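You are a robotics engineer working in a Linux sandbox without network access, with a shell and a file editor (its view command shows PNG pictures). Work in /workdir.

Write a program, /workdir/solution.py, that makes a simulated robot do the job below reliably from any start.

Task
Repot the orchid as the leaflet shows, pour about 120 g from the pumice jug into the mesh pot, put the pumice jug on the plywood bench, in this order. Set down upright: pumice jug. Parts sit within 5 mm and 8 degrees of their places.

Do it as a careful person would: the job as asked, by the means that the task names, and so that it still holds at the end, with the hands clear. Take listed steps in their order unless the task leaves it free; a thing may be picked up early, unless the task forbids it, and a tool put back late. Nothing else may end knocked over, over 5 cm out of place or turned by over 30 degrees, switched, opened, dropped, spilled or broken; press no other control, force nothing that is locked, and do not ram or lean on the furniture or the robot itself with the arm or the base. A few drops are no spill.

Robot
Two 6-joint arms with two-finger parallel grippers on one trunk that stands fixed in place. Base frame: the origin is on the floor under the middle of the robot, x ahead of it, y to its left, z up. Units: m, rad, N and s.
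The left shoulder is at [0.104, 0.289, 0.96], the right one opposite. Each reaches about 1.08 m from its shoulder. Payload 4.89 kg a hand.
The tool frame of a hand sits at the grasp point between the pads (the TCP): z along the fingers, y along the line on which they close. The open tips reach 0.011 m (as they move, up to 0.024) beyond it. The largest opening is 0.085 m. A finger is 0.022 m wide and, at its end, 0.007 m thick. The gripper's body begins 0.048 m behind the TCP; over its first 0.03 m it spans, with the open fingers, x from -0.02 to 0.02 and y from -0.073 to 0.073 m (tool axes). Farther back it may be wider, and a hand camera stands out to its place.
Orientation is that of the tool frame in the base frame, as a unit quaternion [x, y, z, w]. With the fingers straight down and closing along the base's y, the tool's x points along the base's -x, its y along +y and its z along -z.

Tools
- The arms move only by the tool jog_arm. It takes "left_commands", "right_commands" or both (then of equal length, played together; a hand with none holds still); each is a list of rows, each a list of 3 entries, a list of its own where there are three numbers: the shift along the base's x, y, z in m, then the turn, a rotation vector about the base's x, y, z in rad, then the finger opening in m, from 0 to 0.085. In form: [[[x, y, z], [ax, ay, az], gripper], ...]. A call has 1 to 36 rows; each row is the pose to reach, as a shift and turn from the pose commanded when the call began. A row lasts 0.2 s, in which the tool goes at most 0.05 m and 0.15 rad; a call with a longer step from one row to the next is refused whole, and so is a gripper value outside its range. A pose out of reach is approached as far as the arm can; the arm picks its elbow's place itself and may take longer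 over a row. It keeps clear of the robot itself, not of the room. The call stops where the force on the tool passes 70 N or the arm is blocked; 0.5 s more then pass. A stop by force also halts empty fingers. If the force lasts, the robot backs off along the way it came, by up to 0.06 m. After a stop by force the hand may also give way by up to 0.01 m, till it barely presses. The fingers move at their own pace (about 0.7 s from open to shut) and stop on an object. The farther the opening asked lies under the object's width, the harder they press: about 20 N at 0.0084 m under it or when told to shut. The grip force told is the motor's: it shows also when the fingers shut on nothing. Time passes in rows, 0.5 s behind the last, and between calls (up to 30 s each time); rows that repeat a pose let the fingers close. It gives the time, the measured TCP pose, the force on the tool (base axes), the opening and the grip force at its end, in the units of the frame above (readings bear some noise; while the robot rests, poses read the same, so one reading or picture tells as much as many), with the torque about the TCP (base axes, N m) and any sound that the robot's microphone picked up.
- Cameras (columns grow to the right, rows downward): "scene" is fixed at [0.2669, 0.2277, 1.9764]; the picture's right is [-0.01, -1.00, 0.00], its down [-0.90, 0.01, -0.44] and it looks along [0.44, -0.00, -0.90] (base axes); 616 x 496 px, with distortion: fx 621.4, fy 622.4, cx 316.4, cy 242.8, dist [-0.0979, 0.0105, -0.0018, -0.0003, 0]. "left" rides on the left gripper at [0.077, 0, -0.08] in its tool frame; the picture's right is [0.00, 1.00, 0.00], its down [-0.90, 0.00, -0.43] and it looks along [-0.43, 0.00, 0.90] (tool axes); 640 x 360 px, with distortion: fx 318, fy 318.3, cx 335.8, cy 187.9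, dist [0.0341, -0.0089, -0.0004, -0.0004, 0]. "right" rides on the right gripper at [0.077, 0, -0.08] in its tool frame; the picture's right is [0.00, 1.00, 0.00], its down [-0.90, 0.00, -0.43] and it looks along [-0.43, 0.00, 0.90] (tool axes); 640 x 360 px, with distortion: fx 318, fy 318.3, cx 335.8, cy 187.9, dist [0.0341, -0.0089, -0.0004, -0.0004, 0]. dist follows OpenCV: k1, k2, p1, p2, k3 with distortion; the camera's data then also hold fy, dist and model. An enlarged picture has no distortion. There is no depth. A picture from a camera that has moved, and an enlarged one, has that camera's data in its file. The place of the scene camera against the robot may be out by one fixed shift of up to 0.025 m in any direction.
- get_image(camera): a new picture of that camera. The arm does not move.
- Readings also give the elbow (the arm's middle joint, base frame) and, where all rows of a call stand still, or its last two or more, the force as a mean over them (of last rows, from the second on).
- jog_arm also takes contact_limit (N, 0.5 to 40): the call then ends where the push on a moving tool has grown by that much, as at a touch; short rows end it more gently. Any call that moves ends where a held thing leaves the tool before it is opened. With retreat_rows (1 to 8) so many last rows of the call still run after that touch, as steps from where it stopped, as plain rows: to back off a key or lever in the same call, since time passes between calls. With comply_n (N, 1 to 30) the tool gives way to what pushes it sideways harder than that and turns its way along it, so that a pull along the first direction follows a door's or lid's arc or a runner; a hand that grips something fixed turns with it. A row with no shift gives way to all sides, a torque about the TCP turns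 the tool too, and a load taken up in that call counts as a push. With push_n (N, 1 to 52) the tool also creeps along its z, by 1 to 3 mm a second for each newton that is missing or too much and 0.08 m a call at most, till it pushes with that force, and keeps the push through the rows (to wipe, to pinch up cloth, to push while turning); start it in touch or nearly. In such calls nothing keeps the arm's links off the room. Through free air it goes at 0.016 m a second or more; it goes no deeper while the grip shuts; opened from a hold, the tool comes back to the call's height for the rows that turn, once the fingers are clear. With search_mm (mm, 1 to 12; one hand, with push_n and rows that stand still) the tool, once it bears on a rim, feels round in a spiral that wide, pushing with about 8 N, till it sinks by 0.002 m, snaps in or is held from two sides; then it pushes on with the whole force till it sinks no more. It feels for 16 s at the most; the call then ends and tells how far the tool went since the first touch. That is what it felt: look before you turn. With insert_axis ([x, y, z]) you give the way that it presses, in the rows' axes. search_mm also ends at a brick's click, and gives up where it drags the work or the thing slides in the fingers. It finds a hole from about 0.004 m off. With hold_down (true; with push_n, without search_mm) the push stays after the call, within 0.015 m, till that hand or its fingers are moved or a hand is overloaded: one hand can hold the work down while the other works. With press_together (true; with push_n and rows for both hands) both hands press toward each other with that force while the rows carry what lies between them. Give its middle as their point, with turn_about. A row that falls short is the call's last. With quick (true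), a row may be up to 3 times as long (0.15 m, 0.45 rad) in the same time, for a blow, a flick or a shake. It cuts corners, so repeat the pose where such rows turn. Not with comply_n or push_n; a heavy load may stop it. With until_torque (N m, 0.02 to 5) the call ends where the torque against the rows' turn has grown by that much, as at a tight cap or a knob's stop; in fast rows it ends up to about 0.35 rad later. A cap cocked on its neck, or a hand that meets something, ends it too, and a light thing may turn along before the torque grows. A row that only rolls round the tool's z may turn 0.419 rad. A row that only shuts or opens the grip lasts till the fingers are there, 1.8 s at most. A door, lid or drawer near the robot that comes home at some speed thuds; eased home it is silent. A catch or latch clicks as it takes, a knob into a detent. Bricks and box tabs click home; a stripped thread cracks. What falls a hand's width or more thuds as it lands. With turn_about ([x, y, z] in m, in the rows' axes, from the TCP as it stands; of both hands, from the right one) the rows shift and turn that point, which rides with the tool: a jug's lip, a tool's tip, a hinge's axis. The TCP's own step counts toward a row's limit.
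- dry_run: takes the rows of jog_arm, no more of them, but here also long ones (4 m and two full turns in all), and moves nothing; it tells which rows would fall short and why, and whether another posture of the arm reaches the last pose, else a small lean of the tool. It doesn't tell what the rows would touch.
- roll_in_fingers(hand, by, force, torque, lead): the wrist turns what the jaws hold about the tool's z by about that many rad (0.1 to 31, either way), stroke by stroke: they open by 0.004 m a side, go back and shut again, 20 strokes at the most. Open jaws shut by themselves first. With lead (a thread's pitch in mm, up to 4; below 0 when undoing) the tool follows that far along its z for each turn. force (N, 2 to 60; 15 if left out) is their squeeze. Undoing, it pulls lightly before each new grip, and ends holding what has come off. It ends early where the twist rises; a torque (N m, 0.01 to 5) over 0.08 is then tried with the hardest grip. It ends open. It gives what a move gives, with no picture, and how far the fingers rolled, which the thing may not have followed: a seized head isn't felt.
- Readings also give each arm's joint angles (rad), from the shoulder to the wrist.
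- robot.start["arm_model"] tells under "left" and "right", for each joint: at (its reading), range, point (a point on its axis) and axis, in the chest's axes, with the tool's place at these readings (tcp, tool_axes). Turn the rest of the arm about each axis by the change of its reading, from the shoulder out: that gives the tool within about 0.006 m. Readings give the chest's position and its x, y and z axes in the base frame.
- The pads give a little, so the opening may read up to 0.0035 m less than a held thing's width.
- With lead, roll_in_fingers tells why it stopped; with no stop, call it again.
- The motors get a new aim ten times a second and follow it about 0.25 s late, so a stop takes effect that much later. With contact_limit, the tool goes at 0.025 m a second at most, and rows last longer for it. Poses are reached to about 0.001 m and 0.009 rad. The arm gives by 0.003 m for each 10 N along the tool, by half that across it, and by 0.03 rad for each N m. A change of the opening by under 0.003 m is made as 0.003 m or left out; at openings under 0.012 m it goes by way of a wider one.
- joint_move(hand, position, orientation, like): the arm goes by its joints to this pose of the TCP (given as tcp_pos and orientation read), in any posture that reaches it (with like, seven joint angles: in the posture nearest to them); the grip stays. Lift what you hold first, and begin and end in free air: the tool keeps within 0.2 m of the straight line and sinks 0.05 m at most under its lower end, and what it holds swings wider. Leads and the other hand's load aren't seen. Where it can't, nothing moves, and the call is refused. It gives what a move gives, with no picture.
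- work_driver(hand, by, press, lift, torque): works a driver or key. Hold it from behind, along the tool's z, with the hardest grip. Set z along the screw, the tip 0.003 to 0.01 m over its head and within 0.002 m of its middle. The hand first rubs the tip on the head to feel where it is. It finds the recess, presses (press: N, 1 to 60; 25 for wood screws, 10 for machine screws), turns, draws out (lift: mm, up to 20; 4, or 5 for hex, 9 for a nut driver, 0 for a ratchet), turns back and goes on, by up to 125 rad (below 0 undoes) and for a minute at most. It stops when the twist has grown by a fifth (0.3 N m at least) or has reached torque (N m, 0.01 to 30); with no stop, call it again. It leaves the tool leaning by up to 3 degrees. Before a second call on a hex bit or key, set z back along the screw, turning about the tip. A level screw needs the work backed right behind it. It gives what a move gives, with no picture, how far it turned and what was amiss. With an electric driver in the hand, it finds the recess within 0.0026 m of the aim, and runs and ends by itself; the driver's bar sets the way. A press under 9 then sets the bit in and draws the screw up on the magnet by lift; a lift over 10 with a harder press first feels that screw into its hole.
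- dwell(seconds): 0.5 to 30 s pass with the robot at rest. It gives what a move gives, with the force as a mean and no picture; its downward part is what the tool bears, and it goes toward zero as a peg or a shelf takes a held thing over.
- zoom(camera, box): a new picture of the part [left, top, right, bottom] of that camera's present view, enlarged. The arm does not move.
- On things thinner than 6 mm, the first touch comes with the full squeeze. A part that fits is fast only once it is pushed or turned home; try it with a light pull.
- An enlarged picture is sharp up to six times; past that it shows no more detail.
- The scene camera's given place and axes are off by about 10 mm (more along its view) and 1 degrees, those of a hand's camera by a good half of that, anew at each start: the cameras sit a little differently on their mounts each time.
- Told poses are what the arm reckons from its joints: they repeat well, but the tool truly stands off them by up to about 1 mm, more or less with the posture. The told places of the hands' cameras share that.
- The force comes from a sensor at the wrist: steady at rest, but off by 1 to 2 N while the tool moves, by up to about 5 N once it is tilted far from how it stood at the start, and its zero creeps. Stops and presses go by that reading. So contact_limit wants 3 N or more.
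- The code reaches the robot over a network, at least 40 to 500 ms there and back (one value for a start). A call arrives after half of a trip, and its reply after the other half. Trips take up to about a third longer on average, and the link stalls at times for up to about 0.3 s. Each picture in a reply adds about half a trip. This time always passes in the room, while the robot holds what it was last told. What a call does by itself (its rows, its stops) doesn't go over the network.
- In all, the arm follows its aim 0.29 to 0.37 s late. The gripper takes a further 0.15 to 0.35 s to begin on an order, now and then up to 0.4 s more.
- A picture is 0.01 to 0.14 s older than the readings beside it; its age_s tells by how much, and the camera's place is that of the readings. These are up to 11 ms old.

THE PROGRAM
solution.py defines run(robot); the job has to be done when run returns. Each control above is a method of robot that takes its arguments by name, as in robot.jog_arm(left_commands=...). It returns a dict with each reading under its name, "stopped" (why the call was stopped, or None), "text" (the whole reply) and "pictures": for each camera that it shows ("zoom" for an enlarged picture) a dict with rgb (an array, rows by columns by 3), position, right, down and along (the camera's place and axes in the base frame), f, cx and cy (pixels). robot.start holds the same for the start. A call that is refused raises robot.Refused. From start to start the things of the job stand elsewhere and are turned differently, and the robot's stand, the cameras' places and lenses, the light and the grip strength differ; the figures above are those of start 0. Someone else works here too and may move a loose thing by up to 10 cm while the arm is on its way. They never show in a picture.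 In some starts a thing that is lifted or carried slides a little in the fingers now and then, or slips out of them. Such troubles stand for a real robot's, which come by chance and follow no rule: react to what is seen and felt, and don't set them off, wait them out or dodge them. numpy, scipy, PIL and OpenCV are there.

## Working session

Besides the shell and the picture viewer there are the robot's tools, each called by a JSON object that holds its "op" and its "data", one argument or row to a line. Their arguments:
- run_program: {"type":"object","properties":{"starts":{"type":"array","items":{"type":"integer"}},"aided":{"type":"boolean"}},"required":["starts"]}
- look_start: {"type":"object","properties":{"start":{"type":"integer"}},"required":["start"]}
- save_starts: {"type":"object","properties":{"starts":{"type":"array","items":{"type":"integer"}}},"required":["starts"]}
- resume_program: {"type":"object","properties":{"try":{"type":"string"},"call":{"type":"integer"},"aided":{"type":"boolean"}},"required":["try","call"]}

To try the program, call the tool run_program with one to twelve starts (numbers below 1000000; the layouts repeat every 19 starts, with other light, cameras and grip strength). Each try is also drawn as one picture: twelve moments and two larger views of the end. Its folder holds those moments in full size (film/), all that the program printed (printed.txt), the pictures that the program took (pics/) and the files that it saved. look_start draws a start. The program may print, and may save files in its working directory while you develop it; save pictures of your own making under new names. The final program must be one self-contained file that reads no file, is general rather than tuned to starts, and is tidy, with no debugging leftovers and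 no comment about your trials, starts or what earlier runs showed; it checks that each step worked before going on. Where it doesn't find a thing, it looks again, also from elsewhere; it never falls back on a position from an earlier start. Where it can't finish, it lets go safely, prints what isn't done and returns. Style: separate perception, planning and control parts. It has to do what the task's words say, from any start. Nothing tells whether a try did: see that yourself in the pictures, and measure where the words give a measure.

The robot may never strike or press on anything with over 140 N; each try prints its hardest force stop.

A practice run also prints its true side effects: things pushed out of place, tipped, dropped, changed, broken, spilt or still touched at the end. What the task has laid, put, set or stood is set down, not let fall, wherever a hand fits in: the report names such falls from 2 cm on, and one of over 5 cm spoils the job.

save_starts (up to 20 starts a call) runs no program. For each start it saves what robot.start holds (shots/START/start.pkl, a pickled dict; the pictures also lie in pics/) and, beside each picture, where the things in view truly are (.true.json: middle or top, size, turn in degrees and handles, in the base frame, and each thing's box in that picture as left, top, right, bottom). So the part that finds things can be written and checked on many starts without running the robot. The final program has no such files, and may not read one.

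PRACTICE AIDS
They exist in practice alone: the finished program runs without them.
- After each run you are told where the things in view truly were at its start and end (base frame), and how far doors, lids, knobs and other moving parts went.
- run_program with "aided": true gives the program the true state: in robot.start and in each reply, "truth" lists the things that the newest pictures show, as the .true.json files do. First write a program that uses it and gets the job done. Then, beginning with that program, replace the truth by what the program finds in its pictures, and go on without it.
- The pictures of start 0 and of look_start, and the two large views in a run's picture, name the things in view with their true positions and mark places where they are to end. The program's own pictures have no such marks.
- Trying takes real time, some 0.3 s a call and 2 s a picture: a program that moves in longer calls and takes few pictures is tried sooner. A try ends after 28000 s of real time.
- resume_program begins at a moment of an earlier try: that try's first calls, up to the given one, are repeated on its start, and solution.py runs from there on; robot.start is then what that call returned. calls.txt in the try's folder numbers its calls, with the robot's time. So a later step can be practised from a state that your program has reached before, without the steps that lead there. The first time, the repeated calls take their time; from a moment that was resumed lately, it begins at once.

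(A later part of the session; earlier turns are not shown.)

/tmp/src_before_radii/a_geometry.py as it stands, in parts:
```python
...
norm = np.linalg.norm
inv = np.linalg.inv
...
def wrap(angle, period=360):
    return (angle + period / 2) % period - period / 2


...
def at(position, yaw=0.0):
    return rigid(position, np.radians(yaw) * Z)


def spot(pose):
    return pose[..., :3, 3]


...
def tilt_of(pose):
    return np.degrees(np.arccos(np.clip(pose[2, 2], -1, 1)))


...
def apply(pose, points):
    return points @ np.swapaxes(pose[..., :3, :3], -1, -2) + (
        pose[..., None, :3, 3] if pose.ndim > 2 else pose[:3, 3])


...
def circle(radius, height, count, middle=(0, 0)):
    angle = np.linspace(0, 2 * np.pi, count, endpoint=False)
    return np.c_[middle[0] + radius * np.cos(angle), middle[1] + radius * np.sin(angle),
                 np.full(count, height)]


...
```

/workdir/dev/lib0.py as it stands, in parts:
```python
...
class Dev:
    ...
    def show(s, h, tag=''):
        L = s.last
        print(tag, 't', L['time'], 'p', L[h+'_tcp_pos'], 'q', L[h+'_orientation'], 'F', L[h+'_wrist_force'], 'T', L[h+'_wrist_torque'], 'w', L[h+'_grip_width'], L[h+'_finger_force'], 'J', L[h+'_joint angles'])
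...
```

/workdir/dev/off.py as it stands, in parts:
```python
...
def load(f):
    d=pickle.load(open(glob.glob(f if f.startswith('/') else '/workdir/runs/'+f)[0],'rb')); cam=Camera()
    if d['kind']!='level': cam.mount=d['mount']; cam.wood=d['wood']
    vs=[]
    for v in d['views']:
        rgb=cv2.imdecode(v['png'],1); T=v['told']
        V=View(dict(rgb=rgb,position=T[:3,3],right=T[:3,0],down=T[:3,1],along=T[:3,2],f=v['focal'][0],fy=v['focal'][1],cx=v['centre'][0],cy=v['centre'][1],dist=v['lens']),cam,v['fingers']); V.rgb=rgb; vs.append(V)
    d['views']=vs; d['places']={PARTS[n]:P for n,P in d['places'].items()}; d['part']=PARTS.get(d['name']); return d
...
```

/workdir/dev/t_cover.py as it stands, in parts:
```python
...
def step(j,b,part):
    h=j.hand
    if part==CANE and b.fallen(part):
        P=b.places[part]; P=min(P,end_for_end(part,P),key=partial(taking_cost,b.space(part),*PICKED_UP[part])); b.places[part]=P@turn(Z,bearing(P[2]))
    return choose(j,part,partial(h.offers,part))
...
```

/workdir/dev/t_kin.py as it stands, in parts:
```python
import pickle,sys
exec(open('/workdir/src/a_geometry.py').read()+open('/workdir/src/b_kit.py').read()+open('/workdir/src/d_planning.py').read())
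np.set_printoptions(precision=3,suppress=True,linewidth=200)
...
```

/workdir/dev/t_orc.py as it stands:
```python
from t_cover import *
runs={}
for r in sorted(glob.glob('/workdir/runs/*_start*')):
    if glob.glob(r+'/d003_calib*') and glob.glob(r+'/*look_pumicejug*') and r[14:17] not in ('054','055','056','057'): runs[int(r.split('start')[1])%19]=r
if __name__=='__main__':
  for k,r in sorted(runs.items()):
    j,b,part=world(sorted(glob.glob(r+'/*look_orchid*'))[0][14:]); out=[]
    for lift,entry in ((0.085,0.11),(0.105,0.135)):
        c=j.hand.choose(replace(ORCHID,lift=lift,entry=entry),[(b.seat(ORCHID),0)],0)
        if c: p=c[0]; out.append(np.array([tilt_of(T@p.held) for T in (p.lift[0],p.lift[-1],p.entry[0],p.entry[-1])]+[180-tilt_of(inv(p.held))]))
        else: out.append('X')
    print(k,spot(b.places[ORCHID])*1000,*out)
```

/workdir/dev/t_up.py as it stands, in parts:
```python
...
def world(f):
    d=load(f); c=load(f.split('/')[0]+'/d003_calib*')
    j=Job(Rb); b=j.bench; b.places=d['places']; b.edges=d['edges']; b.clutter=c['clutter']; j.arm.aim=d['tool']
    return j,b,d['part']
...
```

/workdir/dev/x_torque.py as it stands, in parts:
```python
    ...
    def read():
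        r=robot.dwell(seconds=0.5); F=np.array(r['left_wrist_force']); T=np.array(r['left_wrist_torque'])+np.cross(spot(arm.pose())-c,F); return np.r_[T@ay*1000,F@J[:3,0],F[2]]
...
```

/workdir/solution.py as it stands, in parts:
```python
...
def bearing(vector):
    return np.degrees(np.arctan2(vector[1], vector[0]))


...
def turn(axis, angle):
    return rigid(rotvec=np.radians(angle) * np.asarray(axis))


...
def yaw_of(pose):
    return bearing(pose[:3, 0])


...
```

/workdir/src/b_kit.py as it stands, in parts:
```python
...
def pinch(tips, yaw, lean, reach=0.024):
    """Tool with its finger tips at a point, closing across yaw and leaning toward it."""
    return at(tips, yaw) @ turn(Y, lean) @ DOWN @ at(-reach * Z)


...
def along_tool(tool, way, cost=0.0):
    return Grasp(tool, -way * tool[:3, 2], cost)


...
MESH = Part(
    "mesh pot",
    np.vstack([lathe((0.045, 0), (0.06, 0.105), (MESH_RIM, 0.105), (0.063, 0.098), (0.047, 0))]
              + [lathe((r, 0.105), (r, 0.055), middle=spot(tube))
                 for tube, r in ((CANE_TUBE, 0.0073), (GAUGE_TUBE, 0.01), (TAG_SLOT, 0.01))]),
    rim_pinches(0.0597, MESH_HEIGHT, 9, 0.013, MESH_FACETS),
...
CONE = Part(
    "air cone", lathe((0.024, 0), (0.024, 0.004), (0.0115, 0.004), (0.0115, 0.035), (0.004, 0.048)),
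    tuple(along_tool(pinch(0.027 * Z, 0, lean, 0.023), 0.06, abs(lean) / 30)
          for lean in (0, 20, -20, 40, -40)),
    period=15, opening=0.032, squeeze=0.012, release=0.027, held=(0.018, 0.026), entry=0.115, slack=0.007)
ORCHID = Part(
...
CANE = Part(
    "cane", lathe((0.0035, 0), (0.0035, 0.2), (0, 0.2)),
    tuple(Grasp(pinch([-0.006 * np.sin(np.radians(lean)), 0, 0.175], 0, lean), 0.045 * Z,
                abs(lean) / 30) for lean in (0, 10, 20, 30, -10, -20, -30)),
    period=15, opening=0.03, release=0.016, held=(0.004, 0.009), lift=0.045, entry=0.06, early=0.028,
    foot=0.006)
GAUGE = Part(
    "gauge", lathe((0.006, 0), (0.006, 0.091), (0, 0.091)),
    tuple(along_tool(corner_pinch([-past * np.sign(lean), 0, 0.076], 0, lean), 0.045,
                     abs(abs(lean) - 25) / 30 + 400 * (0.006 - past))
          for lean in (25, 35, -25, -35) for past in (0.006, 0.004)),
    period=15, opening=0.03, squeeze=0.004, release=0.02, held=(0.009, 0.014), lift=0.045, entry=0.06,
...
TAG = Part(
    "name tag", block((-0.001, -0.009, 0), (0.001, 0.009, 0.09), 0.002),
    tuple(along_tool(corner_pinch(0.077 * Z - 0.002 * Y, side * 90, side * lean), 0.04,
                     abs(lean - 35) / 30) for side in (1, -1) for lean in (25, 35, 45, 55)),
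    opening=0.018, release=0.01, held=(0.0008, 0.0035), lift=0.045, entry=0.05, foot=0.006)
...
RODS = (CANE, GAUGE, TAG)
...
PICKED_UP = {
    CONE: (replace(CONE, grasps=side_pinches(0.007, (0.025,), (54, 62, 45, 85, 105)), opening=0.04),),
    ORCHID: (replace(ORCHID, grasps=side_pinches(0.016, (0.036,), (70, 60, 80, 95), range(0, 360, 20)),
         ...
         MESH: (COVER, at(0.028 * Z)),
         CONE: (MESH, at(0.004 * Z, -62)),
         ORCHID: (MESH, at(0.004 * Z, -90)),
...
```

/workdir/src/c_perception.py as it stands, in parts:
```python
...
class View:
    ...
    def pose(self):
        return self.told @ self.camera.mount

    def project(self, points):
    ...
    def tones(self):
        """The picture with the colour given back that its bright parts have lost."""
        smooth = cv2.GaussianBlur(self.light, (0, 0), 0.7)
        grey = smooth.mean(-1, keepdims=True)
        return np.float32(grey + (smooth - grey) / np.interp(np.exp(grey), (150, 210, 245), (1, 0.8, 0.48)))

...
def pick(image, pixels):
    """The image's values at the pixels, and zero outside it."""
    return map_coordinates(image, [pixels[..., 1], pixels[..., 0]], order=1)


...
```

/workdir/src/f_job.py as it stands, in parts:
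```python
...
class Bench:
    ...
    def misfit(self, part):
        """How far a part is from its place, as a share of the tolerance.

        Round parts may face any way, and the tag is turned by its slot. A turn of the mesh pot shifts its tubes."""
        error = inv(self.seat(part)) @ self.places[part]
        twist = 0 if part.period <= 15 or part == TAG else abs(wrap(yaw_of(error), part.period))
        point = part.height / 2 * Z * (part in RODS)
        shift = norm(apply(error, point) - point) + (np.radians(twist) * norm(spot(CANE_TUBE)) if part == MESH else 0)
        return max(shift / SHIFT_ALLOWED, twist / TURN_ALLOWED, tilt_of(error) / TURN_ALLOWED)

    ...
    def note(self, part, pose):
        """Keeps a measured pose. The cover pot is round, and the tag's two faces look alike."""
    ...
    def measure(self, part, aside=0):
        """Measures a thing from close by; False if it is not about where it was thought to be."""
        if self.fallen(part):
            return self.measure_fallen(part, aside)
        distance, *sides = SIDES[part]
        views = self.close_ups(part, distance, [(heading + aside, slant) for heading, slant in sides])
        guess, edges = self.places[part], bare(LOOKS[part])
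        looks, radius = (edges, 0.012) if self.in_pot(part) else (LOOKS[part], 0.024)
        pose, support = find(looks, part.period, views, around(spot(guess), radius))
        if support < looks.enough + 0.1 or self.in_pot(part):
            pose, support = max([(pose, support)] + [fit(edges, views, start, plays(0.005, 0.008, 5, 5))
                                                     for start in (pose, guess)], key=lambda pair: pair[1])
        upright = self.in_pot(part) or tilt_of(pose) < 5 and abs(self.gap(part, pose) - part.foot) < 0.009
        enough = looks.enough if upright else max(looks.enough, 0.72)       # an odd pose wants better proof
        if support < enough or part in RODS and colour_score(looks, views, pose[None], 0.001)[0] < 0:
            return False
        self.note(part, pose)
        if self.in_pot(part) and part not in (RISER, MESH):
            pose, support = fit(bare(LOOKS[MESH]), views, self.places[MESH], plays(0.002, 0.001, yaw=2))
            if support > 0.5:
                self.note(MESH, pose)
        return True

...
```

```bash
cd /workdir; cat dev/off.py; cat dev/trace.py | head -70; sed -n 1,140p src/a_geometry.py | grep -A2 "^def " | grep -v "^--" | cut -c1-150
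```

```text
import sys,glob,pickle,os,time
os.environ['OMP_NUM_THREADS']='1'
src=''.join(open(f).read() for f in sorted(glob.glob('/workdir/src/[a-f]_*.py')))
import types
mod=types.ModuleType('sol'); sys.modules['sol']=mod; exec(compile(src,'sol','exec'),mod.__dict__); mod.log=lambda *a:None
globals().update({k:v for k,v in mod.__dict__.items() if not k.startswith('__')})
np.set_printoptions(precision=1,suppress=True,linewidth=200)
PARTS={p.name:p for p in (COVER,OLD_POT,HOLDER,RISER,MESH,CONE,ORCHID,CANE,GAUGE,TAG,JUG)}
def load(f):
    d=pickle.load(open(glob.glob(f if f.startswith('/') else '/workdir/runs/'+f)[0],'rb')); cam=Camera()
    if d['kind']!='level': cam.mount=d['mount']; cam.wood=d['wood']
    vs=[]
    for v in d['views']:
        rgb=cv2.imdecode(v['png'],1); T=v['told']
        V=View(dict(rgb=rgb,position=T[:3,3],right=T[:3,0],down=T[:3,1],along=T[:3,2],f=v['focal'][0],fy=v['focal'][1],cx=v['centre'][0],cy=v['centre'][1],dist=v['lens']),cam,v['fingers']); V.rgb=rgb; vs.append(V)
    d['views']=vs; d['places']={PARTS[n]:P for n,P in d['places'].items()}; d['part']=PARTS.get(d['name']); return d
def draw(view,items,k=1):
    im=cv2.resize(view.rgb[...,::-1],None,fx=k,fy=k,interpolation=cv2.INTER_CUBIC).copy()
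    for looks,P,col in items:
        for x,y in view.project(outline(looks,P[None],view)[0][:,0]): cv2.circle(im,(int((x+.5)*k),int((y+.5)*k)),1,col,-1)
    return im
def fmt(P): return f"[{P[0,3]*1000:.1f} {P[1,3]*1000:.1f} {P[2,3]*1000:.1f}] yaw {yaw_of(P):.1f} tilt {tilt_of(P):.1f}"

import pickle as _pk, time as _tm, traceback as _tb
np.set_printoptions(precision=1,suppress=True,linewidth=200)
_S={'n':0,'job':None}
def log(*a):
    j=_S['job']
    with open('log.txt','a') as f: print(f"{j.arm.reading['time']:5.0f}" if j else '',*a,file=f)
def _pack(views):
    return [dict(png=cv2.imencode('.png',np.uint8(np.round(np.exp(v.light)-8)))[1],told=v.told,focal=v.focal,centre=v.centre,lens=v.lens,fingers=v.fingers) for v in views]
def _save(kind,name,views,**more):
    _S['n']+=1; j=_S['job']
    _pk.dump(dict(kind=kind,name=name,views=_pack(views),places={p.name:P for p,P in j.bench.places.items()},tool=j.arm.pose(),width=j.arm.width(),mount=j.arm.camera.mount,wood=j.arm.camera.wood,edges=j.bench.edges,**more),open(f"d{_S['n']:03d}_{kind}_{name.replace(' ','')}.pkl",'wb'))
def _fmt(P): return f"[{P[0,3]*1000:.1f} {P[1,3]*1000:.1f} {P[2,3]*1000:.1f}] yaw {yaw_of(P):.1f} tilt {tilt_of(P):.1f}"
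def _hook(owner,name,after):
    old=owner[name] if isinstance(owner,dict) else getattr(owner,name)
    def new(*a,**k):
        r=old(*a,**k); after(r,*a,**k); return r
    owner.__setitem__(name,new) if isinstance(owner,dict) else setattr(owner,name,new)
_G=globals(); _V=[]; _F=[]
_hook(Job,'__init__',lambda r,j,rb:_S.update(job=j))
_hook(Arm,'picture',lambda r,*a:_V.append(r))
_hook(_G,'fit',lambda r,*a:_F.append(r))
_hook(_G,'find',lambda r,*a:(_F.clear(),_F.append(r)))
def _ff(r,p,views,places):
    _F.clear(); _F.append(r)
    if len(places)>500: log('search fallen',p.name,_fmt(r[0]),f'su {r[1]:.2f}'); _V.clear(); _save('scan',p.name,views,true=dict(_T),spots=places)
_hook(_G,'find_fallen',_ff)
def _flush(kind,name,**m): _save(kind,name,_V,**m); _V.clear()
_hook(Bench,'overview',lambda r,b,*a:_flush('further' if a else 'survey','all'))
_hook(Bench,'search',lambda r,b,p,*a:log('search',p.name,_fmt(b.places[p]),f'su {_F[0][1]:.2f}'))
def _sv(r,b):
    _flush('calib','all',clutter=b.clutter); m=b.arm.camera.mount; log('mount',spot(m)*1000,np.degrees(rotvec(np.eye(4),m))*10,'edges',b.edges*1000,'cover',_fmt(b.places[COVER]))
_hook(Bench,'survey',_sv)
def _ms(r,b,p,**k):
    e=inv(b.seat(p))@b.places[p] if p in SEATS and b.in_pot(p) else None
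    log('look' if r else 'MISSED',p.name,_fmt(b.places[p]),'su',*[f'{s:.2f}' for _,s in _F[:4]],*(('SEAT',spot(e)*1000,round(wrap(yaw_of(e),p.period),1),round(b.misfit(p),2),b.misfit(p)<p.aim) if e is not None else ())); _flush('look',p.name,true=dict(_T))
_hook(Bench,'measure',_ms)
def _st(r,b,p):
    if not r or _F[-1][1]<0.55: log('near' if r else 'NOT THERE',p.name,_fmt(_F[-1][0]),f'{_F[-1][1]:.2f}')
    _flush('near',p.name)
_hook(Bench,'still_there',_st)
def _hp(r,p,v,tool,held):
    log('  held',p.name,tool[:3,:3]@(spot(r[0])-spot(held))*1000,f'ang {np.degrees(norm(rotvec(r[0],held))):.1f} su {r[1]:.2f}'); _flush('carried',p.name,held=held)
_hook(_G,'held_pose',_hp)
_hook(Hand,'take',lambda r,h,p,o:log('  took',p.name,'w',h.arm.width(),'F',h.arm.reading['left_finger_force'],'tool',_fmt(h.arm.pose())))
_hook(Arm,'let_go',lambda r,a,o:(a.opening!=o or abs(a.width()-o)>0.001) and log('WEDGED?',o,a.width(),a.opening))
_feel=Arm.feel; _N=[]
_hook(Arm,'feel',lambda r,a,*x:_N.append(r))
_lw=Hand.lower
def _lower(h):
    _N.clear()
    try: _lw(h)
    finally: log('  lowered',h.plan.part.name,'feels',len(_N),(spot(h.arm.pose())-spot(h.plan.entry[-1]))*1000,f'tilt {tilt_of(h.arm.pose()@h.plan.held):.0f}')
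Hand.lower=_lower
def _al(r,p):
    m=p.watcher.camera.mount; log('align',spot(m)*1000,np.degrees(rotvec(np.eye(4),m))*10,*[f'{s:.2f}' for _,s in _F[-6:]]); _flush('align','cover')
_hook(Pouring,'align_watcher',_al)
_L=[None]
def _wj(r,p):
    sl=(apply(p.held,HANDLE_CORNER)-apply(p.taken.held,HANDLE_CORNER))*1000; sw=np.degrees(rotvec(p.taken.held,p.held))[1]; P=p.arm.pose()@p.held; t=_T.get('pumice jug')
    now=np.r_[sl,sw]
    if _L[0] is None or abs(now-_L[0]).max()>3.5 or _F[-1][1]<0.4 or not p.firm:
        log('   jug slid',sl[::2],'swing',round(sw,1),f'su {_F[-1][1]:.2f} tilt {tilt_of(P):.1f}','' if p.firm else 'LOOSE',*(('err',(apply(P,np.array([0.019,0,0.0625]))-t['centre'])*1000,round(tilt_of(P)-t['tilt'],1)) if t else ()))
    _L[0]=now; _flush('side','jug',held=p.held,true=t)
_hook(Pouring,'watch_jug',_wj)
_hook(Pouring,'tip',lambda r,p,t:log('TIP',len(t),np.array(t)[[0,-1]]))
_hook(Pouring,'read_level',lambda r,p:log('POURED',round(p.poured(),1),'level',_S['level'] and round(_S['level']*1000,1)))
_pl=pumice_level
def pumice_level(views,jugs):
    _save('level','jug',views,jugs=jugs); _V.clear(); r=_pl(views,jugs); _S['level']=r; return r
def toward(yaw):
    return np.array([np.cos(np.radians(yaw)), np.sin(np.radians(yaw)), 0.0])

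def bearing(vector):
    return np.degrees(np.arctan2(vector[1], vector[0]))

def wrap(angle, period=360):
    return (angle + period / 2) % period - period / 2

def rigid(position=(0, 0, 0), rotvec=(0, 0, 0)):
    pose = np.eye(4)
    pose[:3, :3] = cv2.Rodrigues(np.array(rotvec, float))[0]
def rigids(changes):
    """Poses from rows of a shift and a rotation vector."""
    poses = np.tile(np.eye(4), (len(changes), 1, 1))
def turn(axis, angle):
    return rigid(rotvec=np.radians(angle) * np.asarray(axis))

def at(position, yaw=0.0):
    return rigid(position, np.radians(yaw) * Z)

def spot(pose):
    return pose[..., :3, 3]

def yaw_of(pose):
    return bearing(pose[:3, 0])

def tilt_of(pose):
    return np.degrees(np.arccos(np.clip(pose[2, 2], -1, 1)))

def rotvec(start, end):
    return Rotation.from_matrix(end[:3, :3] @ start[:3, :3].T).as_rotvec()

def apply(pose, points):
    return points @ np.swapaxes(pose[..., :3, :3], -1, -2) + (
        pose[..., None, :3, 3] if pose.ndim > 2 else pose[:3, 3])
def resample(poses, step, angle):
    """The path through the poses, without its first one, in pieces of at most step and angle."""
    out = []
def line(start, end, step):
    start, end = np.array(start, float), np.array(end, float)
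    return np.linspace(start, end, int(np.ceil(norm(end - start) / step)) + 1)
def circle(radius, height, count, middle=(0, 0)):
    angle = np.linspace(0, 2 * np.pi, count, endpoint=False)
    return np.c_[middle[0] + radius * np.cos(angle), middle[1] + radius * np.sin(angle),
def dashes(points):
    """Short strokes, as pairs of points, along the line through the points."""
    middles = (points[1:] + points[:-1]) / 2
def ring(radius, height, count, middle=(0, 0)):
    points = circle(radius, height, count, middle)
    return np.stack([points, points + (np.roll(points, -1, 0) - np.roll(points, 1, 0)) / 100], 1)
def chain(*corners, step=0.005):
    return np.vstack([dashes(line(a, b, step)) for a, b in zip(corners, corners[1:])])

def lathe(*profile, middle=(0, 0), step=0.003):
    """Points on the surface swept by a profile of (radius, height) corners."""
    return np.vstack([circle(r, z, 1 + int(2 * np.pi * r / step), middle)
def block(low, high, step=0.003):
    """Points on the faces of a box."""
    axes = [line([a], [b], step)[:, 0] for a, b in zip(low, high)]
```

```bash
cd /workdir/dev; cat > t_vent.py <<'E'
from off import *
TRUE={318:46,319:47,320:42,321:18,322:-28,323:-78,324:-49,325:63,326:-160,327:-157,328:-56,329:-64}
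rows=[]
for s,y in TRUE.items():
    f=sorted(glob.glob(f'/workdir/runs/092_start{s}/d*_look_aircone.pkl'))[0]; d=load(f); P=at(spot(d['places'][CONE]),y)
    az=np.radians(np.arange(0,360,1.)); zs=np.arange(0.036,0.002,-0.0005)
    pts=np.stack([0.0115*np.cos(az)[None]+0*zs[:,None],0.0115*np.sin(az)[None]+0*zs[:,None],zs[:,None]+0*az],-1)
    row=[]
    for v in d['views'][:2]:
        W=apply(P,pts); px=v.project(W); im=cv2.remap(v.rgb,np.float32(px),None,cv2.INTER_LINEAR)
        n=W-apply(P,pts*[0,0,1]); e=spot(v.pose)-W; c=(n*e).sum(-1)/norm(n,axis=-1)/norm(e,axis=-1)
        im[c<0]=0; row.append(np.uint8(np.clip(im*1.8,0,255)))
    rows.append(np.hstack(row))
cv2.imwrite('o.png',cv2.resize(np.vstack(rows)[...,::-1],None,fx=1.5,fy=1.1))
E
python3 t_vent.py
```

```text
(no output)
```

View /workdir/dev/o.png

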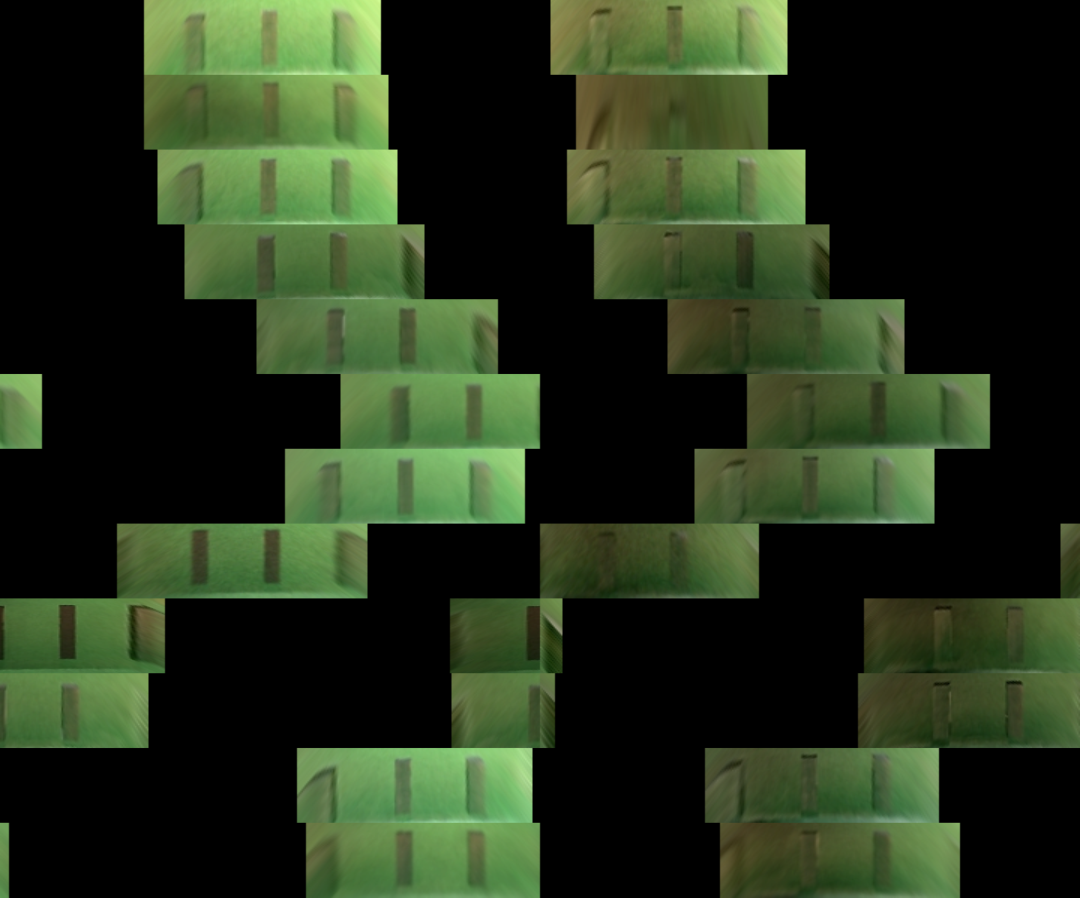

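```bash
cd /workdir; sed -n 330,420p src/c_perception.py; grep -n "period" src/*.py | grep -v "^src/b_kit"
```

```text
        return np.r_[np.sign(error) * np.sqrt(np.log1p(error ** 2) * 30 / max(len(error), 1)), change]

    for reach in (0.0012, 0.0008):
        traces = [view.trace(shape, reach) for view, shape in zip(views, strokes(change))]
        change = least_squares(costs, change, xtol=1e-3, ftol=1e-3).x
    shown = sum(pick(view.clear, view.project(shape[:, 0])).sum() for view, shape in zip(views, strokes(change)))
    return posed(change[None])[0], np.sum(abs(errors(change)) < 1.5) / max(shown, 20)


def in_batches(score, looks, views, poses, width=0.003):
    """Scores of many poses, worked out a few at a time to save memory."""
    batches = np.array_split(poses, 1 + len(poses) // 500)
    return np.concatenate([score(looks, views, batch, width) for batch in batches])


def turned(poses, angles):
    return (poses[..., None, :, :] @ np.array([turn(Z, angle) for angle in angles])).reshape(-1, 4, 4)


def around(middle, radius, step=0.006):
    """A level grid of places to search."""
    ways = np.arange(-radius, radius + 0.001, min(step, radius / 4))
    return np.array([middle + (x, y, 0) for x in ways for y in ways])


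def find(looks, period, views, places):
    """The likeliest pose of a thing that stands upright near one of the places, and its support."""
    poses = rigids(np.c_[places, 0 * places])
    for score, count in ((colour_score, 1200), (match, 120)):
        if len(poses) > count:
            poses = poses[np.argsort(-in_batches(score, replace(looks, sides=()), views, poses))[:count]]
    poses = turned(poses, range(0, period, 15))
    scores, found = in_batches(match, looks, views, poses), []
    for _ in range(4 if len(places) > 1000 else 2):
        pose = poses[scores.argmax()]
        scores[(norm(spot(poses) - spot(pose), axis=1) < 0.02) & (poses[:, :3, 0] @ pose[:3, 0] > 0)] = -1
        for spread in (0.005, 0.003):
            turns = turned(at([*spot(pose)[:2], places[0, 2]]), range(0, period, 2))
            pose, support = fit(looks, views, turns[match(looks, views, turns, 0.0014).argmax()],
                                plays(spread, 0.001, looks.wobble, 3))
        found.append((match(looks, views, pose[None], 0.001)[0], pose, support))
    for view in views:
        view.maps.clear()
    return max(found, key=lambda row: row[0])[1:]


def find_fallen(part, views, places):
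    """The likeliest pose of a thing that lies or leans with its middle over one of the places, and its support."""
    (rest, looks), random = FALLEN[part], np.random.default_rng(0)
    middle = part.height / 2 * Z
    corners = part.surface[ConvexHull(part.surface).vertices]

    def posed(rows):
        """Poses from rows of x and y, the height of the lowest point, and three Euler angles."""
        poses = rigids(np.c_[rows[:, :3], Rotation.from_euler("ZYZ", rows[:, 3:], degrees=True).as_rotvec()])
        poses = poses @ at(-middle)
        poses[:, 2, 3] = np.maximum(rows[:, 2], places[0, 2]) - (poses[:, 2, :3] @ corners.T).min(1)
        return poses

    count = np.clip(8 * len(places), 4000, 80000)
    rows = np.c_[random.choice(places, count), random.uniform(0, 360, (count, 3))]
    rows[:, 4] = rest
    rows[::3, 4] = random.uniform(0, 130, len(rows[::3]))
    rows[::6, 2] += random.uniform(0, 0.04, len(rows[::6]))
    scores = np.concatenate([in_batches(colour_score, looks, views, posed(some), 0.005)
                             for some in np.array_split(rows, 20)])
    steps = np.array([0.008, 0.008, 0.004, 10, 6, 30])
    for score, keep, width, shrink in ((colour_score, 300, 0.004, 1), (match, 100, 0.003, 0.5),
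                                       (match, 30, 0.002, 0.3), (match, 10, 0.001, 0.15)):
        rows = rows[np.argsort(-scores)[:keep]]
        for _ in range(5):
            tries = rows + shrink * steps * random.normal(size=(2000 // keep, keep, 6))
            tries[0] = rows
            scores = in_batches(score, looks, views, posed(tries.reshape(-1, 6)), width).reshape(-1, keep)
            rows, scores = tries[scores.argmax(0), range(keep)], scores.max(0)
    pose = posed(rows)[scores.argmax()]
    if looks.lettered:
        letters = line(*np.outer(looks.lettered, Z), 0.002)
        pose = max(pose, end_for_end(part, pose), key=lambda pose: sum(
            pick(view.roughness, view.project(apply(pose, letters))).mean() for view in views))
    for view in views:
        view.maps.clear()
    return fit(looks, views, pose, plays(0.002, 0.002, 2, 5), at(middle))


def credible(looks, views, pose, support):
    """Whether a fallen thing is really there: its edges fit, it is in view, and it has its colour."""
    shown = np.mean([pick(view.clear, view.project(apply(pose, looks.edges[:, 0]))) for view in views])
    return support > looks.enough and shown > 0.75 and colour_score(looks, views, pose[None], 0.001)[0] > -0.15


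src/a_geometry.py:42:def wrap(angle, period=360):
src/a_geometry.py:43:    return (angle + period / 2) % period - period / 2
src/c_perception.py:355:def find(looks, period, views, places):
src/c_perception.py:361:    poses = turned(poses, range(0, period, 15))
src/c_perception.py:367:            turns = turned(at([*spot(pose)[:2], places[0, 2]]), range(0, period, 2))
src/d_planning.py:244:    turns = np.array([turn(Z, angle) for angle in range(0, 360, part.period)])
src/d_planning.py:272:            k, spin = able[column], (last - first) * part.period
src/d_planning.py:280:            yield Transfer(part, inv(turn(Z, first * part.period) @ part.grasps[k].tool), goal,
src/d_planning.py:303:            for yaw in (yaws if part.period == 360 else yaws[:1])]
src/f_job.py:65:        twist = 0 if part.period <= 15 or part == TAG else abs(wrap(yaw_of(error), part.period))
src/f_job.py:140:        self.note(part, find(LOOKS[part], part.period, views, places)[0])
src/f_job.py:171:        pose, support = find(looks, part.period, views, around(spot(guess), radius))
src/f_job.py:200:        self.places[part] = pose @ turn(Z, bearing(pose[2]) if part.period <= 15 else 0)
```

```bash
cd /workdir/dev; cat > t_vent2.py <<'E'
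from off import *
def vents(views, pose):
    points = apply(pose, np.array([circle(0.0115, z, 120) for z in np.arange(0.011, 0.029, 0.002)]))
    angles, total = np.linspace(0, 2*np.pi, 120, endpoint=False), []
    for view in views:
        eye = spot(inv(pose) @ view.pose)
        pixels = view.project(points)
        green = pick(view.tones[..., 1] - view.tones[..., 0], pixels).mean(0)
        weight = np.maximum(0, eye[0]*np.cos(angles)+eye[1]*np.sin(angles)-0.0115-0.02)/norm(eye)*pick(view.clear,pixels).min(0)
        dip = (np.roll(green, 7) + np.roll(green, -7))/2 - green
        total.append(np.sum(weight**2*dip*np.exp(8j*angles)))
    return np.degrees(np.angle(sum(total)))/8, total
TRUE={318:46,319:47,320:42,321:18,322:-28,323:-78,324:-49,325:63,326:-160,327:-157,328:-56,329:-64}
L={s%19:y for s,y in TRUE.items()}; L.update({309%19:-56,311%19:-89,312%19:-15,313%19:88,314%19:-74,315%19:55,316%19:96,317%19:-51})
for r in sorted(glob.glob('/workdir/runs/09[02]_start*')+glob.glob('/workdir/runs/08[67]_start*')):
    s=int(r.split('start')[-1]); fs=sorted(glob.glob(r+'/d*_look_aircone.pkl'))
    if not fs: continue
    d=load(fs[0]); P=at(spot(d['places'][CONE]),L[s%19]); a,t=vents(d['views'],P)
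    d=load(fs[-1]); P=at(spot(d['places'][CONE]),0); b,u=vents(d['views'],P)
    print(s,f'err {a:5.1f}',[f'{abs(x):.3f} {np.degrees(np.angle(x))/8:.0f}' for x in t],f'in pot {b:5.1f}',[f'{abs(x):.3f} {np.degrees(np.angle(x))/8:.0f}' for x in u], round(wrap(b-L[s%19],45)))
E
python3 t_vent2.py
```

```text
282 err  -0.4 ['0.018 -1', '0.016 1'] in pot  -2.8 ['0.003 -7', '0.002 8'] 0
283 err  -0.4 ['0.028 -1', '0.010 1'] in pot  19.6 ['0.004 17', '0.002 -11'] 2
286 err   0.9 ['0.008 1', '0.009 1'] in pot  -0.8 ['0.002 -5', '0.002 6'] 3
287 err   0.8 ['0.179 0', '0.129 2'] in pot  -6.4 ['0.009 -7', '0.003 -4'] 21
288 err  -2.0 ['0.579 -2', '0.012 -2'] in pot  20.2 ['0.005 20', '0.003 21'] 0
289 err  -0.0 ['0.022 0', '0.024 -0'] in pot  12.8 ['0.008 15', '0.004 9'] -10
290 err  -1.5 ['0.016 -2', '0.017 -1'] in pot  15.0 ['0.005 15', '0.000 -5'] -19
292 err   0.7 ['0.018 1', '0.012 1'] in pot   5.2 ['0.005 1', '0.007 8'] 4
282 err  -1.0 ['0.019 -1', '0.018 -1'] in pot  -5.8 ['0.004 -9', '0.002 4'] -3
292 err   0.8 ['0.016 1', '0.011 1'] in pot   6.7 ['0.005 2', '0.004 12'] 6
294 err  -0.2 ['0.023 -0', '0.021 -0'] in pot  -1.5 ['0.004 -6', '0.003 4'] 1
295 err   0.0 ['0.031 -0', '0.021 1'] in pot  18.6 ['0.003 15', '0.005 21'] 3
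296 err   0.9 ['0.020 1', '0.008 1'] in pot   7.5 ['0.005 10', '0.003 4'] -2
297 err   1.8 ['0.030 1', '0.010 5'] in pot  15.7 ['0.007 14', '0.006 18'] 10
298 err  -1.7 ['0.018 -1', '0.012 -2'] in pot -21.5 ['0.006 22', '0.004 -20'] -15
299 err  -0.3 ['0.018 -0', '0.014 -0'] in pot   4.3 ['0.004 2', '0.003 7'] 3
300 err  -1.2 ['0.022 -1', '0.000 0'] in pot   3.3 ['0.003 -3', '0.003 11'] 1
301 err  -0.9 ['0.027 -2', '0.022 0'] in pot  -2.1 ['0.004 -6', '0.003 3'] 1
302 err  -0.6 ['0.025 -1', '0.008 1'] in pot  14.9 ['0.004 16', '0.002 -4'] -3
303 err   0.5 ['0.034 -0', '0.010 2'] in pot  16.5 ['0.005 17', '0.001 15'] 0
304 err   1.9 ['0.010 2', '0.006 2'] in pot  11.8 ['0.004 15', '0.003 8'] 0
305 err   0.3 ['0.010 0', '0.010 0'] in pot  -2.7 ['0.002 -4', '0.003 -2'] 1
306 err   0.1 ['0.222 -0', '0.154 1'] in pot  14.9 ['0.005 14', '0.004 16'] -3
307 err  -1.5 ['0.541 -2', '0.013 1'] in pot  15.8 ['0.004 19', '0.003 10'] -4
318 err  -0.3 ['0.012 -0', '0.011 -0'] in pot  -0.6 ['0.003 -2', '0.001 5'] -2
319 err  -0.3 ['0.020 -0', '0.000 0'] in pot   5.3 ['0.005 4', '0.001 18'] 3
320 err  -0.7 ['0.026 -1', '0.019 0'] in pot  -1.9 ['0.005 -6', '0.003 6'] 1
321 err  -0.9 ['0.028 -1', '0.007 -0'] in pot  18.9 ['0.005 18', '0.002 -6'] 1
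322 err   0.1 ['0.028 -0', '0.005 1'] in pot  15.6 ['0.003 17', '0.003 14'] -1
323 err  -0.0 ['0.032 0', '0.023 -0'] in pot  14.4 ['0.010 15', '0.006 14'] 2
324 err   1.1 ['0.018 1', '0.018 2'] in pot  -1.0 ['0.005 -6', '0.004 6'] 3
325 err  -0.4 ['0.196 -1', '0.015 2'] in pot   1.4 ['0.007 4', '0.004 -2'] -17
326 err  -1.9 ['0.537 -2', '0.010 -0'] in pot  16.4 ['0.005 19', '0.002 6'] -4
327 err   0.4 ['0.014 0', '0.014 1'] in pot  -0.7 ['0.005 -6', '0.004 6'] 21
328 err  -1.0 ['0.012 -1', '0.010 -1'] in pot   0.5 ['0.003 3', '0.002 -3'] 11
329 err  -0.3 ['0.031 -0', '0.014 -0'] in pot   8.0 ['0.005 9', '0.004 6'] -18
```

```bash
cd /workdir; cp -r src /tmp/src_before_vents; python3 - <<'E'
import re
def sub(f,a,b):
    s=open(f).read(); assert s.count(a)==1,(f,a,s.count(a)); open(f,'w').write(s.replace(a,b))
k='src/b_kit.py'
sub(k,'''    tuple(along_tool(pinch(0.027 * Z, 0, lean, 0.023), 0.06, abs(lean) / 30)
          for lean in (0, 20, -20, 40, -40)),
    period=15, opening=0.032''','''    tuple(along_tool(pinch(0.027 * Z, yaw, lean, 0.023), 0.06, abs(lean) / 30)
          for yaw in (103, 118, 133) for lean in (0, 20, -20, 40, -40)),
    period=45, opening=0.032''')
sub(k,"(54, 62, 45, 85, 105)), opening=0.04),),","(54, 62, 45, 85, 105)), period=15, opening=0.04),),")
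sub(k,"CONE: (MESH, at(0.004 * Z, -62)),","CONE: (MESH, at(0.004 * Z)),")
p='src/c_perception.py'
sub(p,'''def find_fallen(part, views, places):''','''def by_its_vents(cone, views):
    """The air cone's pose, turned so that its vents, which are less green than its wall, lie as the views show."""
    wall = np.array([circle(0.0115, z, 120) for z in np.arange(0.011, 0.029, 0.002)])
    outward, count, wave = circle(1, 0, 120), 360 // CONE.period, 0
    for view in views:
        eye, pixels = spot(inv(cone) @ view.pose), view.project(apply(cone, wall))
        facing = np.maximum(0, outward @ eye - 0.03) / norm(eye) * pick(view.clear, pixels).min(0)
        green = pick(view.tones[..., 1] - view.tones[..., 0], pixels).mean(0)
        dip = (np.roll(green, 7) + np.roll(green, -7)) / 2 - green
        wave += np.sum(facing ** 2 * dip * (outward @ [1, 1j, 0]) ** count)
    return cone @ turn(Z, np.angle(wave, deg=True) / count)


def find_fallen(part, views, places):''')
j='src/f_job.py'
sub(j,'''        Round parts may face any way, and the tag is turned by its slot. A turn of the mesh pot shifts its tubes."""''','''        The turn of the round parts and of the tag in its slot is not judged; that of the mesh pot shifts its tubes."""''')
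sub(j,"twist = 0 if part.period <= 15 or part == TAG else abs(wrap(yaw_of(error), part.period))","twist = 0 if part in (CONE, *RODS) else abs(wrap(yaw_of(error), part.period))")
sub(j,'''            return False
        self.note(part, pose)
''','''            return False
        self.note(part, by_its_vents(pose, views) if part == CONE else pose)
''')
sub(j,"bearing(pose[2]) if part.period <= 15 else 0)","bearing(pose[2]) if part in (CONE, CANE, GAUGE) else 0)")
E
./build.sh; awk 'length>120' solution.py; cat dev/t_all.py; cat dev/t_up.py | head -20
```

```text
from t_orc import *
from t_moved import jugstep
sel=[int(a) for a in sys.argv[1:]] or sorted(runs)
for k in sel:
    r=runs[k]; out=[]; t0=time.time()
    for name in ('riser','meshpot','aircone','orchid','cane','gauge','nametag'):
        j,b,part=world(sorted(glob.glob(r+'/*look_'+name+'*'))[0][14:]); o=''
        for n in range(3):
            plan,give=step(j,b,part)
            if plan is None: o+='X'; break
            b.places[part]=plan.goal; o+=('s' if b.misfit(part)<0.5 else 'v')+('*' if give else '')
            if b.misfit(part)<0.5: break
        out.append(o)
    j,b,part=world(sorted(glob.glob(r+'/*look_pumicejug*'))[0][14:])
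    try:
        o=jugstep(j,b); sp=b.space(JUG); jug=pouring_jug(sp,b.places[MESH])
        held=j.c.held; S=shaking(sp,b.places[JUG],held); cost,roll=pouring_roll(sp,b.places[MESH],inv(held))
        way=sp.route(S[-1]@inv(held),tipped(b.places[MESH],45,roll)@inv(held),0.012,JUG,held)
        o+=f" grasps {len(jug.grasps)} tilt {tilt_of(inv(held)):.0f} cost {cost:.2f} roll {roll} st {(spot(b.places[JUG])[:2]*1000).round()} show {((spot(S[-1])-spot(b.places[JUG]))*1000).round()} sw {np.sign(rotvec(S[-1],S[0])@S[-1][:3,0])} route {way is not None and round(apply(way@held,JUG.surface)[...,2].min(-1).max()-0.74,3)}"
    except Exception as e: o='FAIL '+repr(e)
    print(k,(spot(b.places[COVER])[:2]*1000).round(),*out,'|',o,round(time.time()-t0),flush=True)
from off import *
START=pickle.load(open('/workdir/shots/0/start.pkl','rb'))
class Rb: start=START
def world(f):
    d=load(f); c=load(f.split('/')[0]+'/d003_calib*')
    j=Job(Rb); b=j.bench; b.places=d['places']; b.edges=d['edges']; b.clutter=c['clutter']; j.arm.aim=d['tool']
    return j,b,d['part']
def why(b,part,handled,pose):
    sp=b.space(part); itself=Space(sp.arm,sp.bench,[apply(pose,part.surface)])
    nob=Space(sp.arm,np.array([0.3,2,0]),[sp.tree.data]); onlyb=Space(sp.arm,sp.bench,[np.zeros((1,3))])
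    itself.bench=np.array([0.3,2,0])
    rows=[]
    for t in range(0,360,handled.period):
      for k,g in enumerate(handled.grasps):
        T=pose@turn(Z,t)@g.tool
        if T[2,2]>-0.0: continue
        out=np.array([at(s*(pose@turn(Z,t))[:3,:3]@g.back)@T for s in np.linspace(0,1,5)])
        rows.append((t,k,180-tilt_of(T),sp.strain(out),*[s.clearance(out,handled.opening).min()*1000 for s in (onlyb,nob,itself)]))
    rows=np.array(rows); rows=rows[np.argsort(-np.minimum(rows[:,4],rows[:,5])+1000*~np.isfinite(rows[:,3]))]
    print('turn k tooltilt strain bench others itself'); print(rows[:3])
```

```bash
cd /workdir/dev; cat > t_cone3.py <<'E'
from t_orc import *
for k in sorted(runs):
    r=runs[k]; out=[]; t0=time.time()
    for yaw in (0,11,22,34):
        j,b,part=world(sorted(glob.glob(r+'/*look_aircone*'))[0][14:]); o=''
        b.places[part]=at(spot(b.places[part]),yaw)
        for n in range(3):
            plan,give=step(j,b,part)
            if plan is None: o+='X'; break
            b.places[part]=plan.goal; o+=('s' if b.misfit(part)<0.5 else 'v')+('*' if give else '')
            if b.misfit(part)<0.5: o+=f" {wrap(yaw_of(plan.goal)-yaw_of(b.places[MESH]),45):.0f} {wrap(yaw_of(plan.entry[-1])-yaw_of(b.places[MESH]),180):.0f} {180-tilt_of(plan.entry[-1]):.0f}"; break
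        out.append(o)
    print(k,out,round(time.time()-t0),flush=True)
E
python3 t_cone3.py
```

```text
0 ['s 0 -62 0', 's 0 -62 0', 's 0 -62 0', 's 0 -62 0'] 9
1 ['s 0 -62 0', 's 0 -62 0', 's 0 -62 0', 's -0 -62 0'] 12
2 ['vs 0 -62 0', 's -0 -62 0', 's 0 -62 0', 'vs 0 -62 0'] 19
3 ['vs 0 -62 0', 'vs 0 -62 0', 'vs 0 -62 0', 'vs 0 -62 0'] 42
4 ['s 0 -62 0', 's 0 -62 0', 's 0 -62 0', 's 0 -62 0'] 13
5 ['s 0 -62 0', 's 0 -62 0', 's 0 -62 0', 's 0 -62 0'] 10
6 ['s 0 -62 1', 's 0 -62 1', 's 0 -62 1', 's 0 -62 1'] 15
7 ['s 0 -62 0', 's 0 -62 0', 's 0 -62 0', 's 0 -62 0'] 8
8 ['s 0 -62 0', 's 0 -62 0', 's 0 -62 0', 's 0 -62 0'] 10
9 ['s 0 -62 0', 's 0 -62 0', 's 0 -62 0', 's 0 -62 0'] 8
10 ['s 0 -62 0', 's 0 -62 0', 's 0 -62 0', 's 0 -62 0'] 10
11 ['s 0 -62 0', 's 0 -62 0', 's 0 -62 0', 's -0 -62 0'] 14
12 ['s 0 -62 0', 's 0 -62 0', 's 0 -62 0', 's 0 -62 0'] 8
13 ['s 0 -62 0', 's 0 -62 0', 's 0 -62 0', 's -0 -62 0'] 17
14 ['s 0 -62 0', 's 0 -62 0', 's 0 -62 0', 's 0 -62 0'] 11
15 ['s 0 -62 0', 's 0 -62 0', 'vs 0 -62 0', 'vs 0 -62 0'] 69
16 ['s 0 -62 0', 's 0 -62 0', 's 0 -62 0', 's 0 -62 0'] 12
17 ['s 0 -62 0', 's 0 -62 0', 's 0 -62 0', 's 0 -62 0'] 11
18 ['s 0 -62 0', 's 0 -62 0', 's 0 -62 0', 's 0 -62 0'] 6
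```

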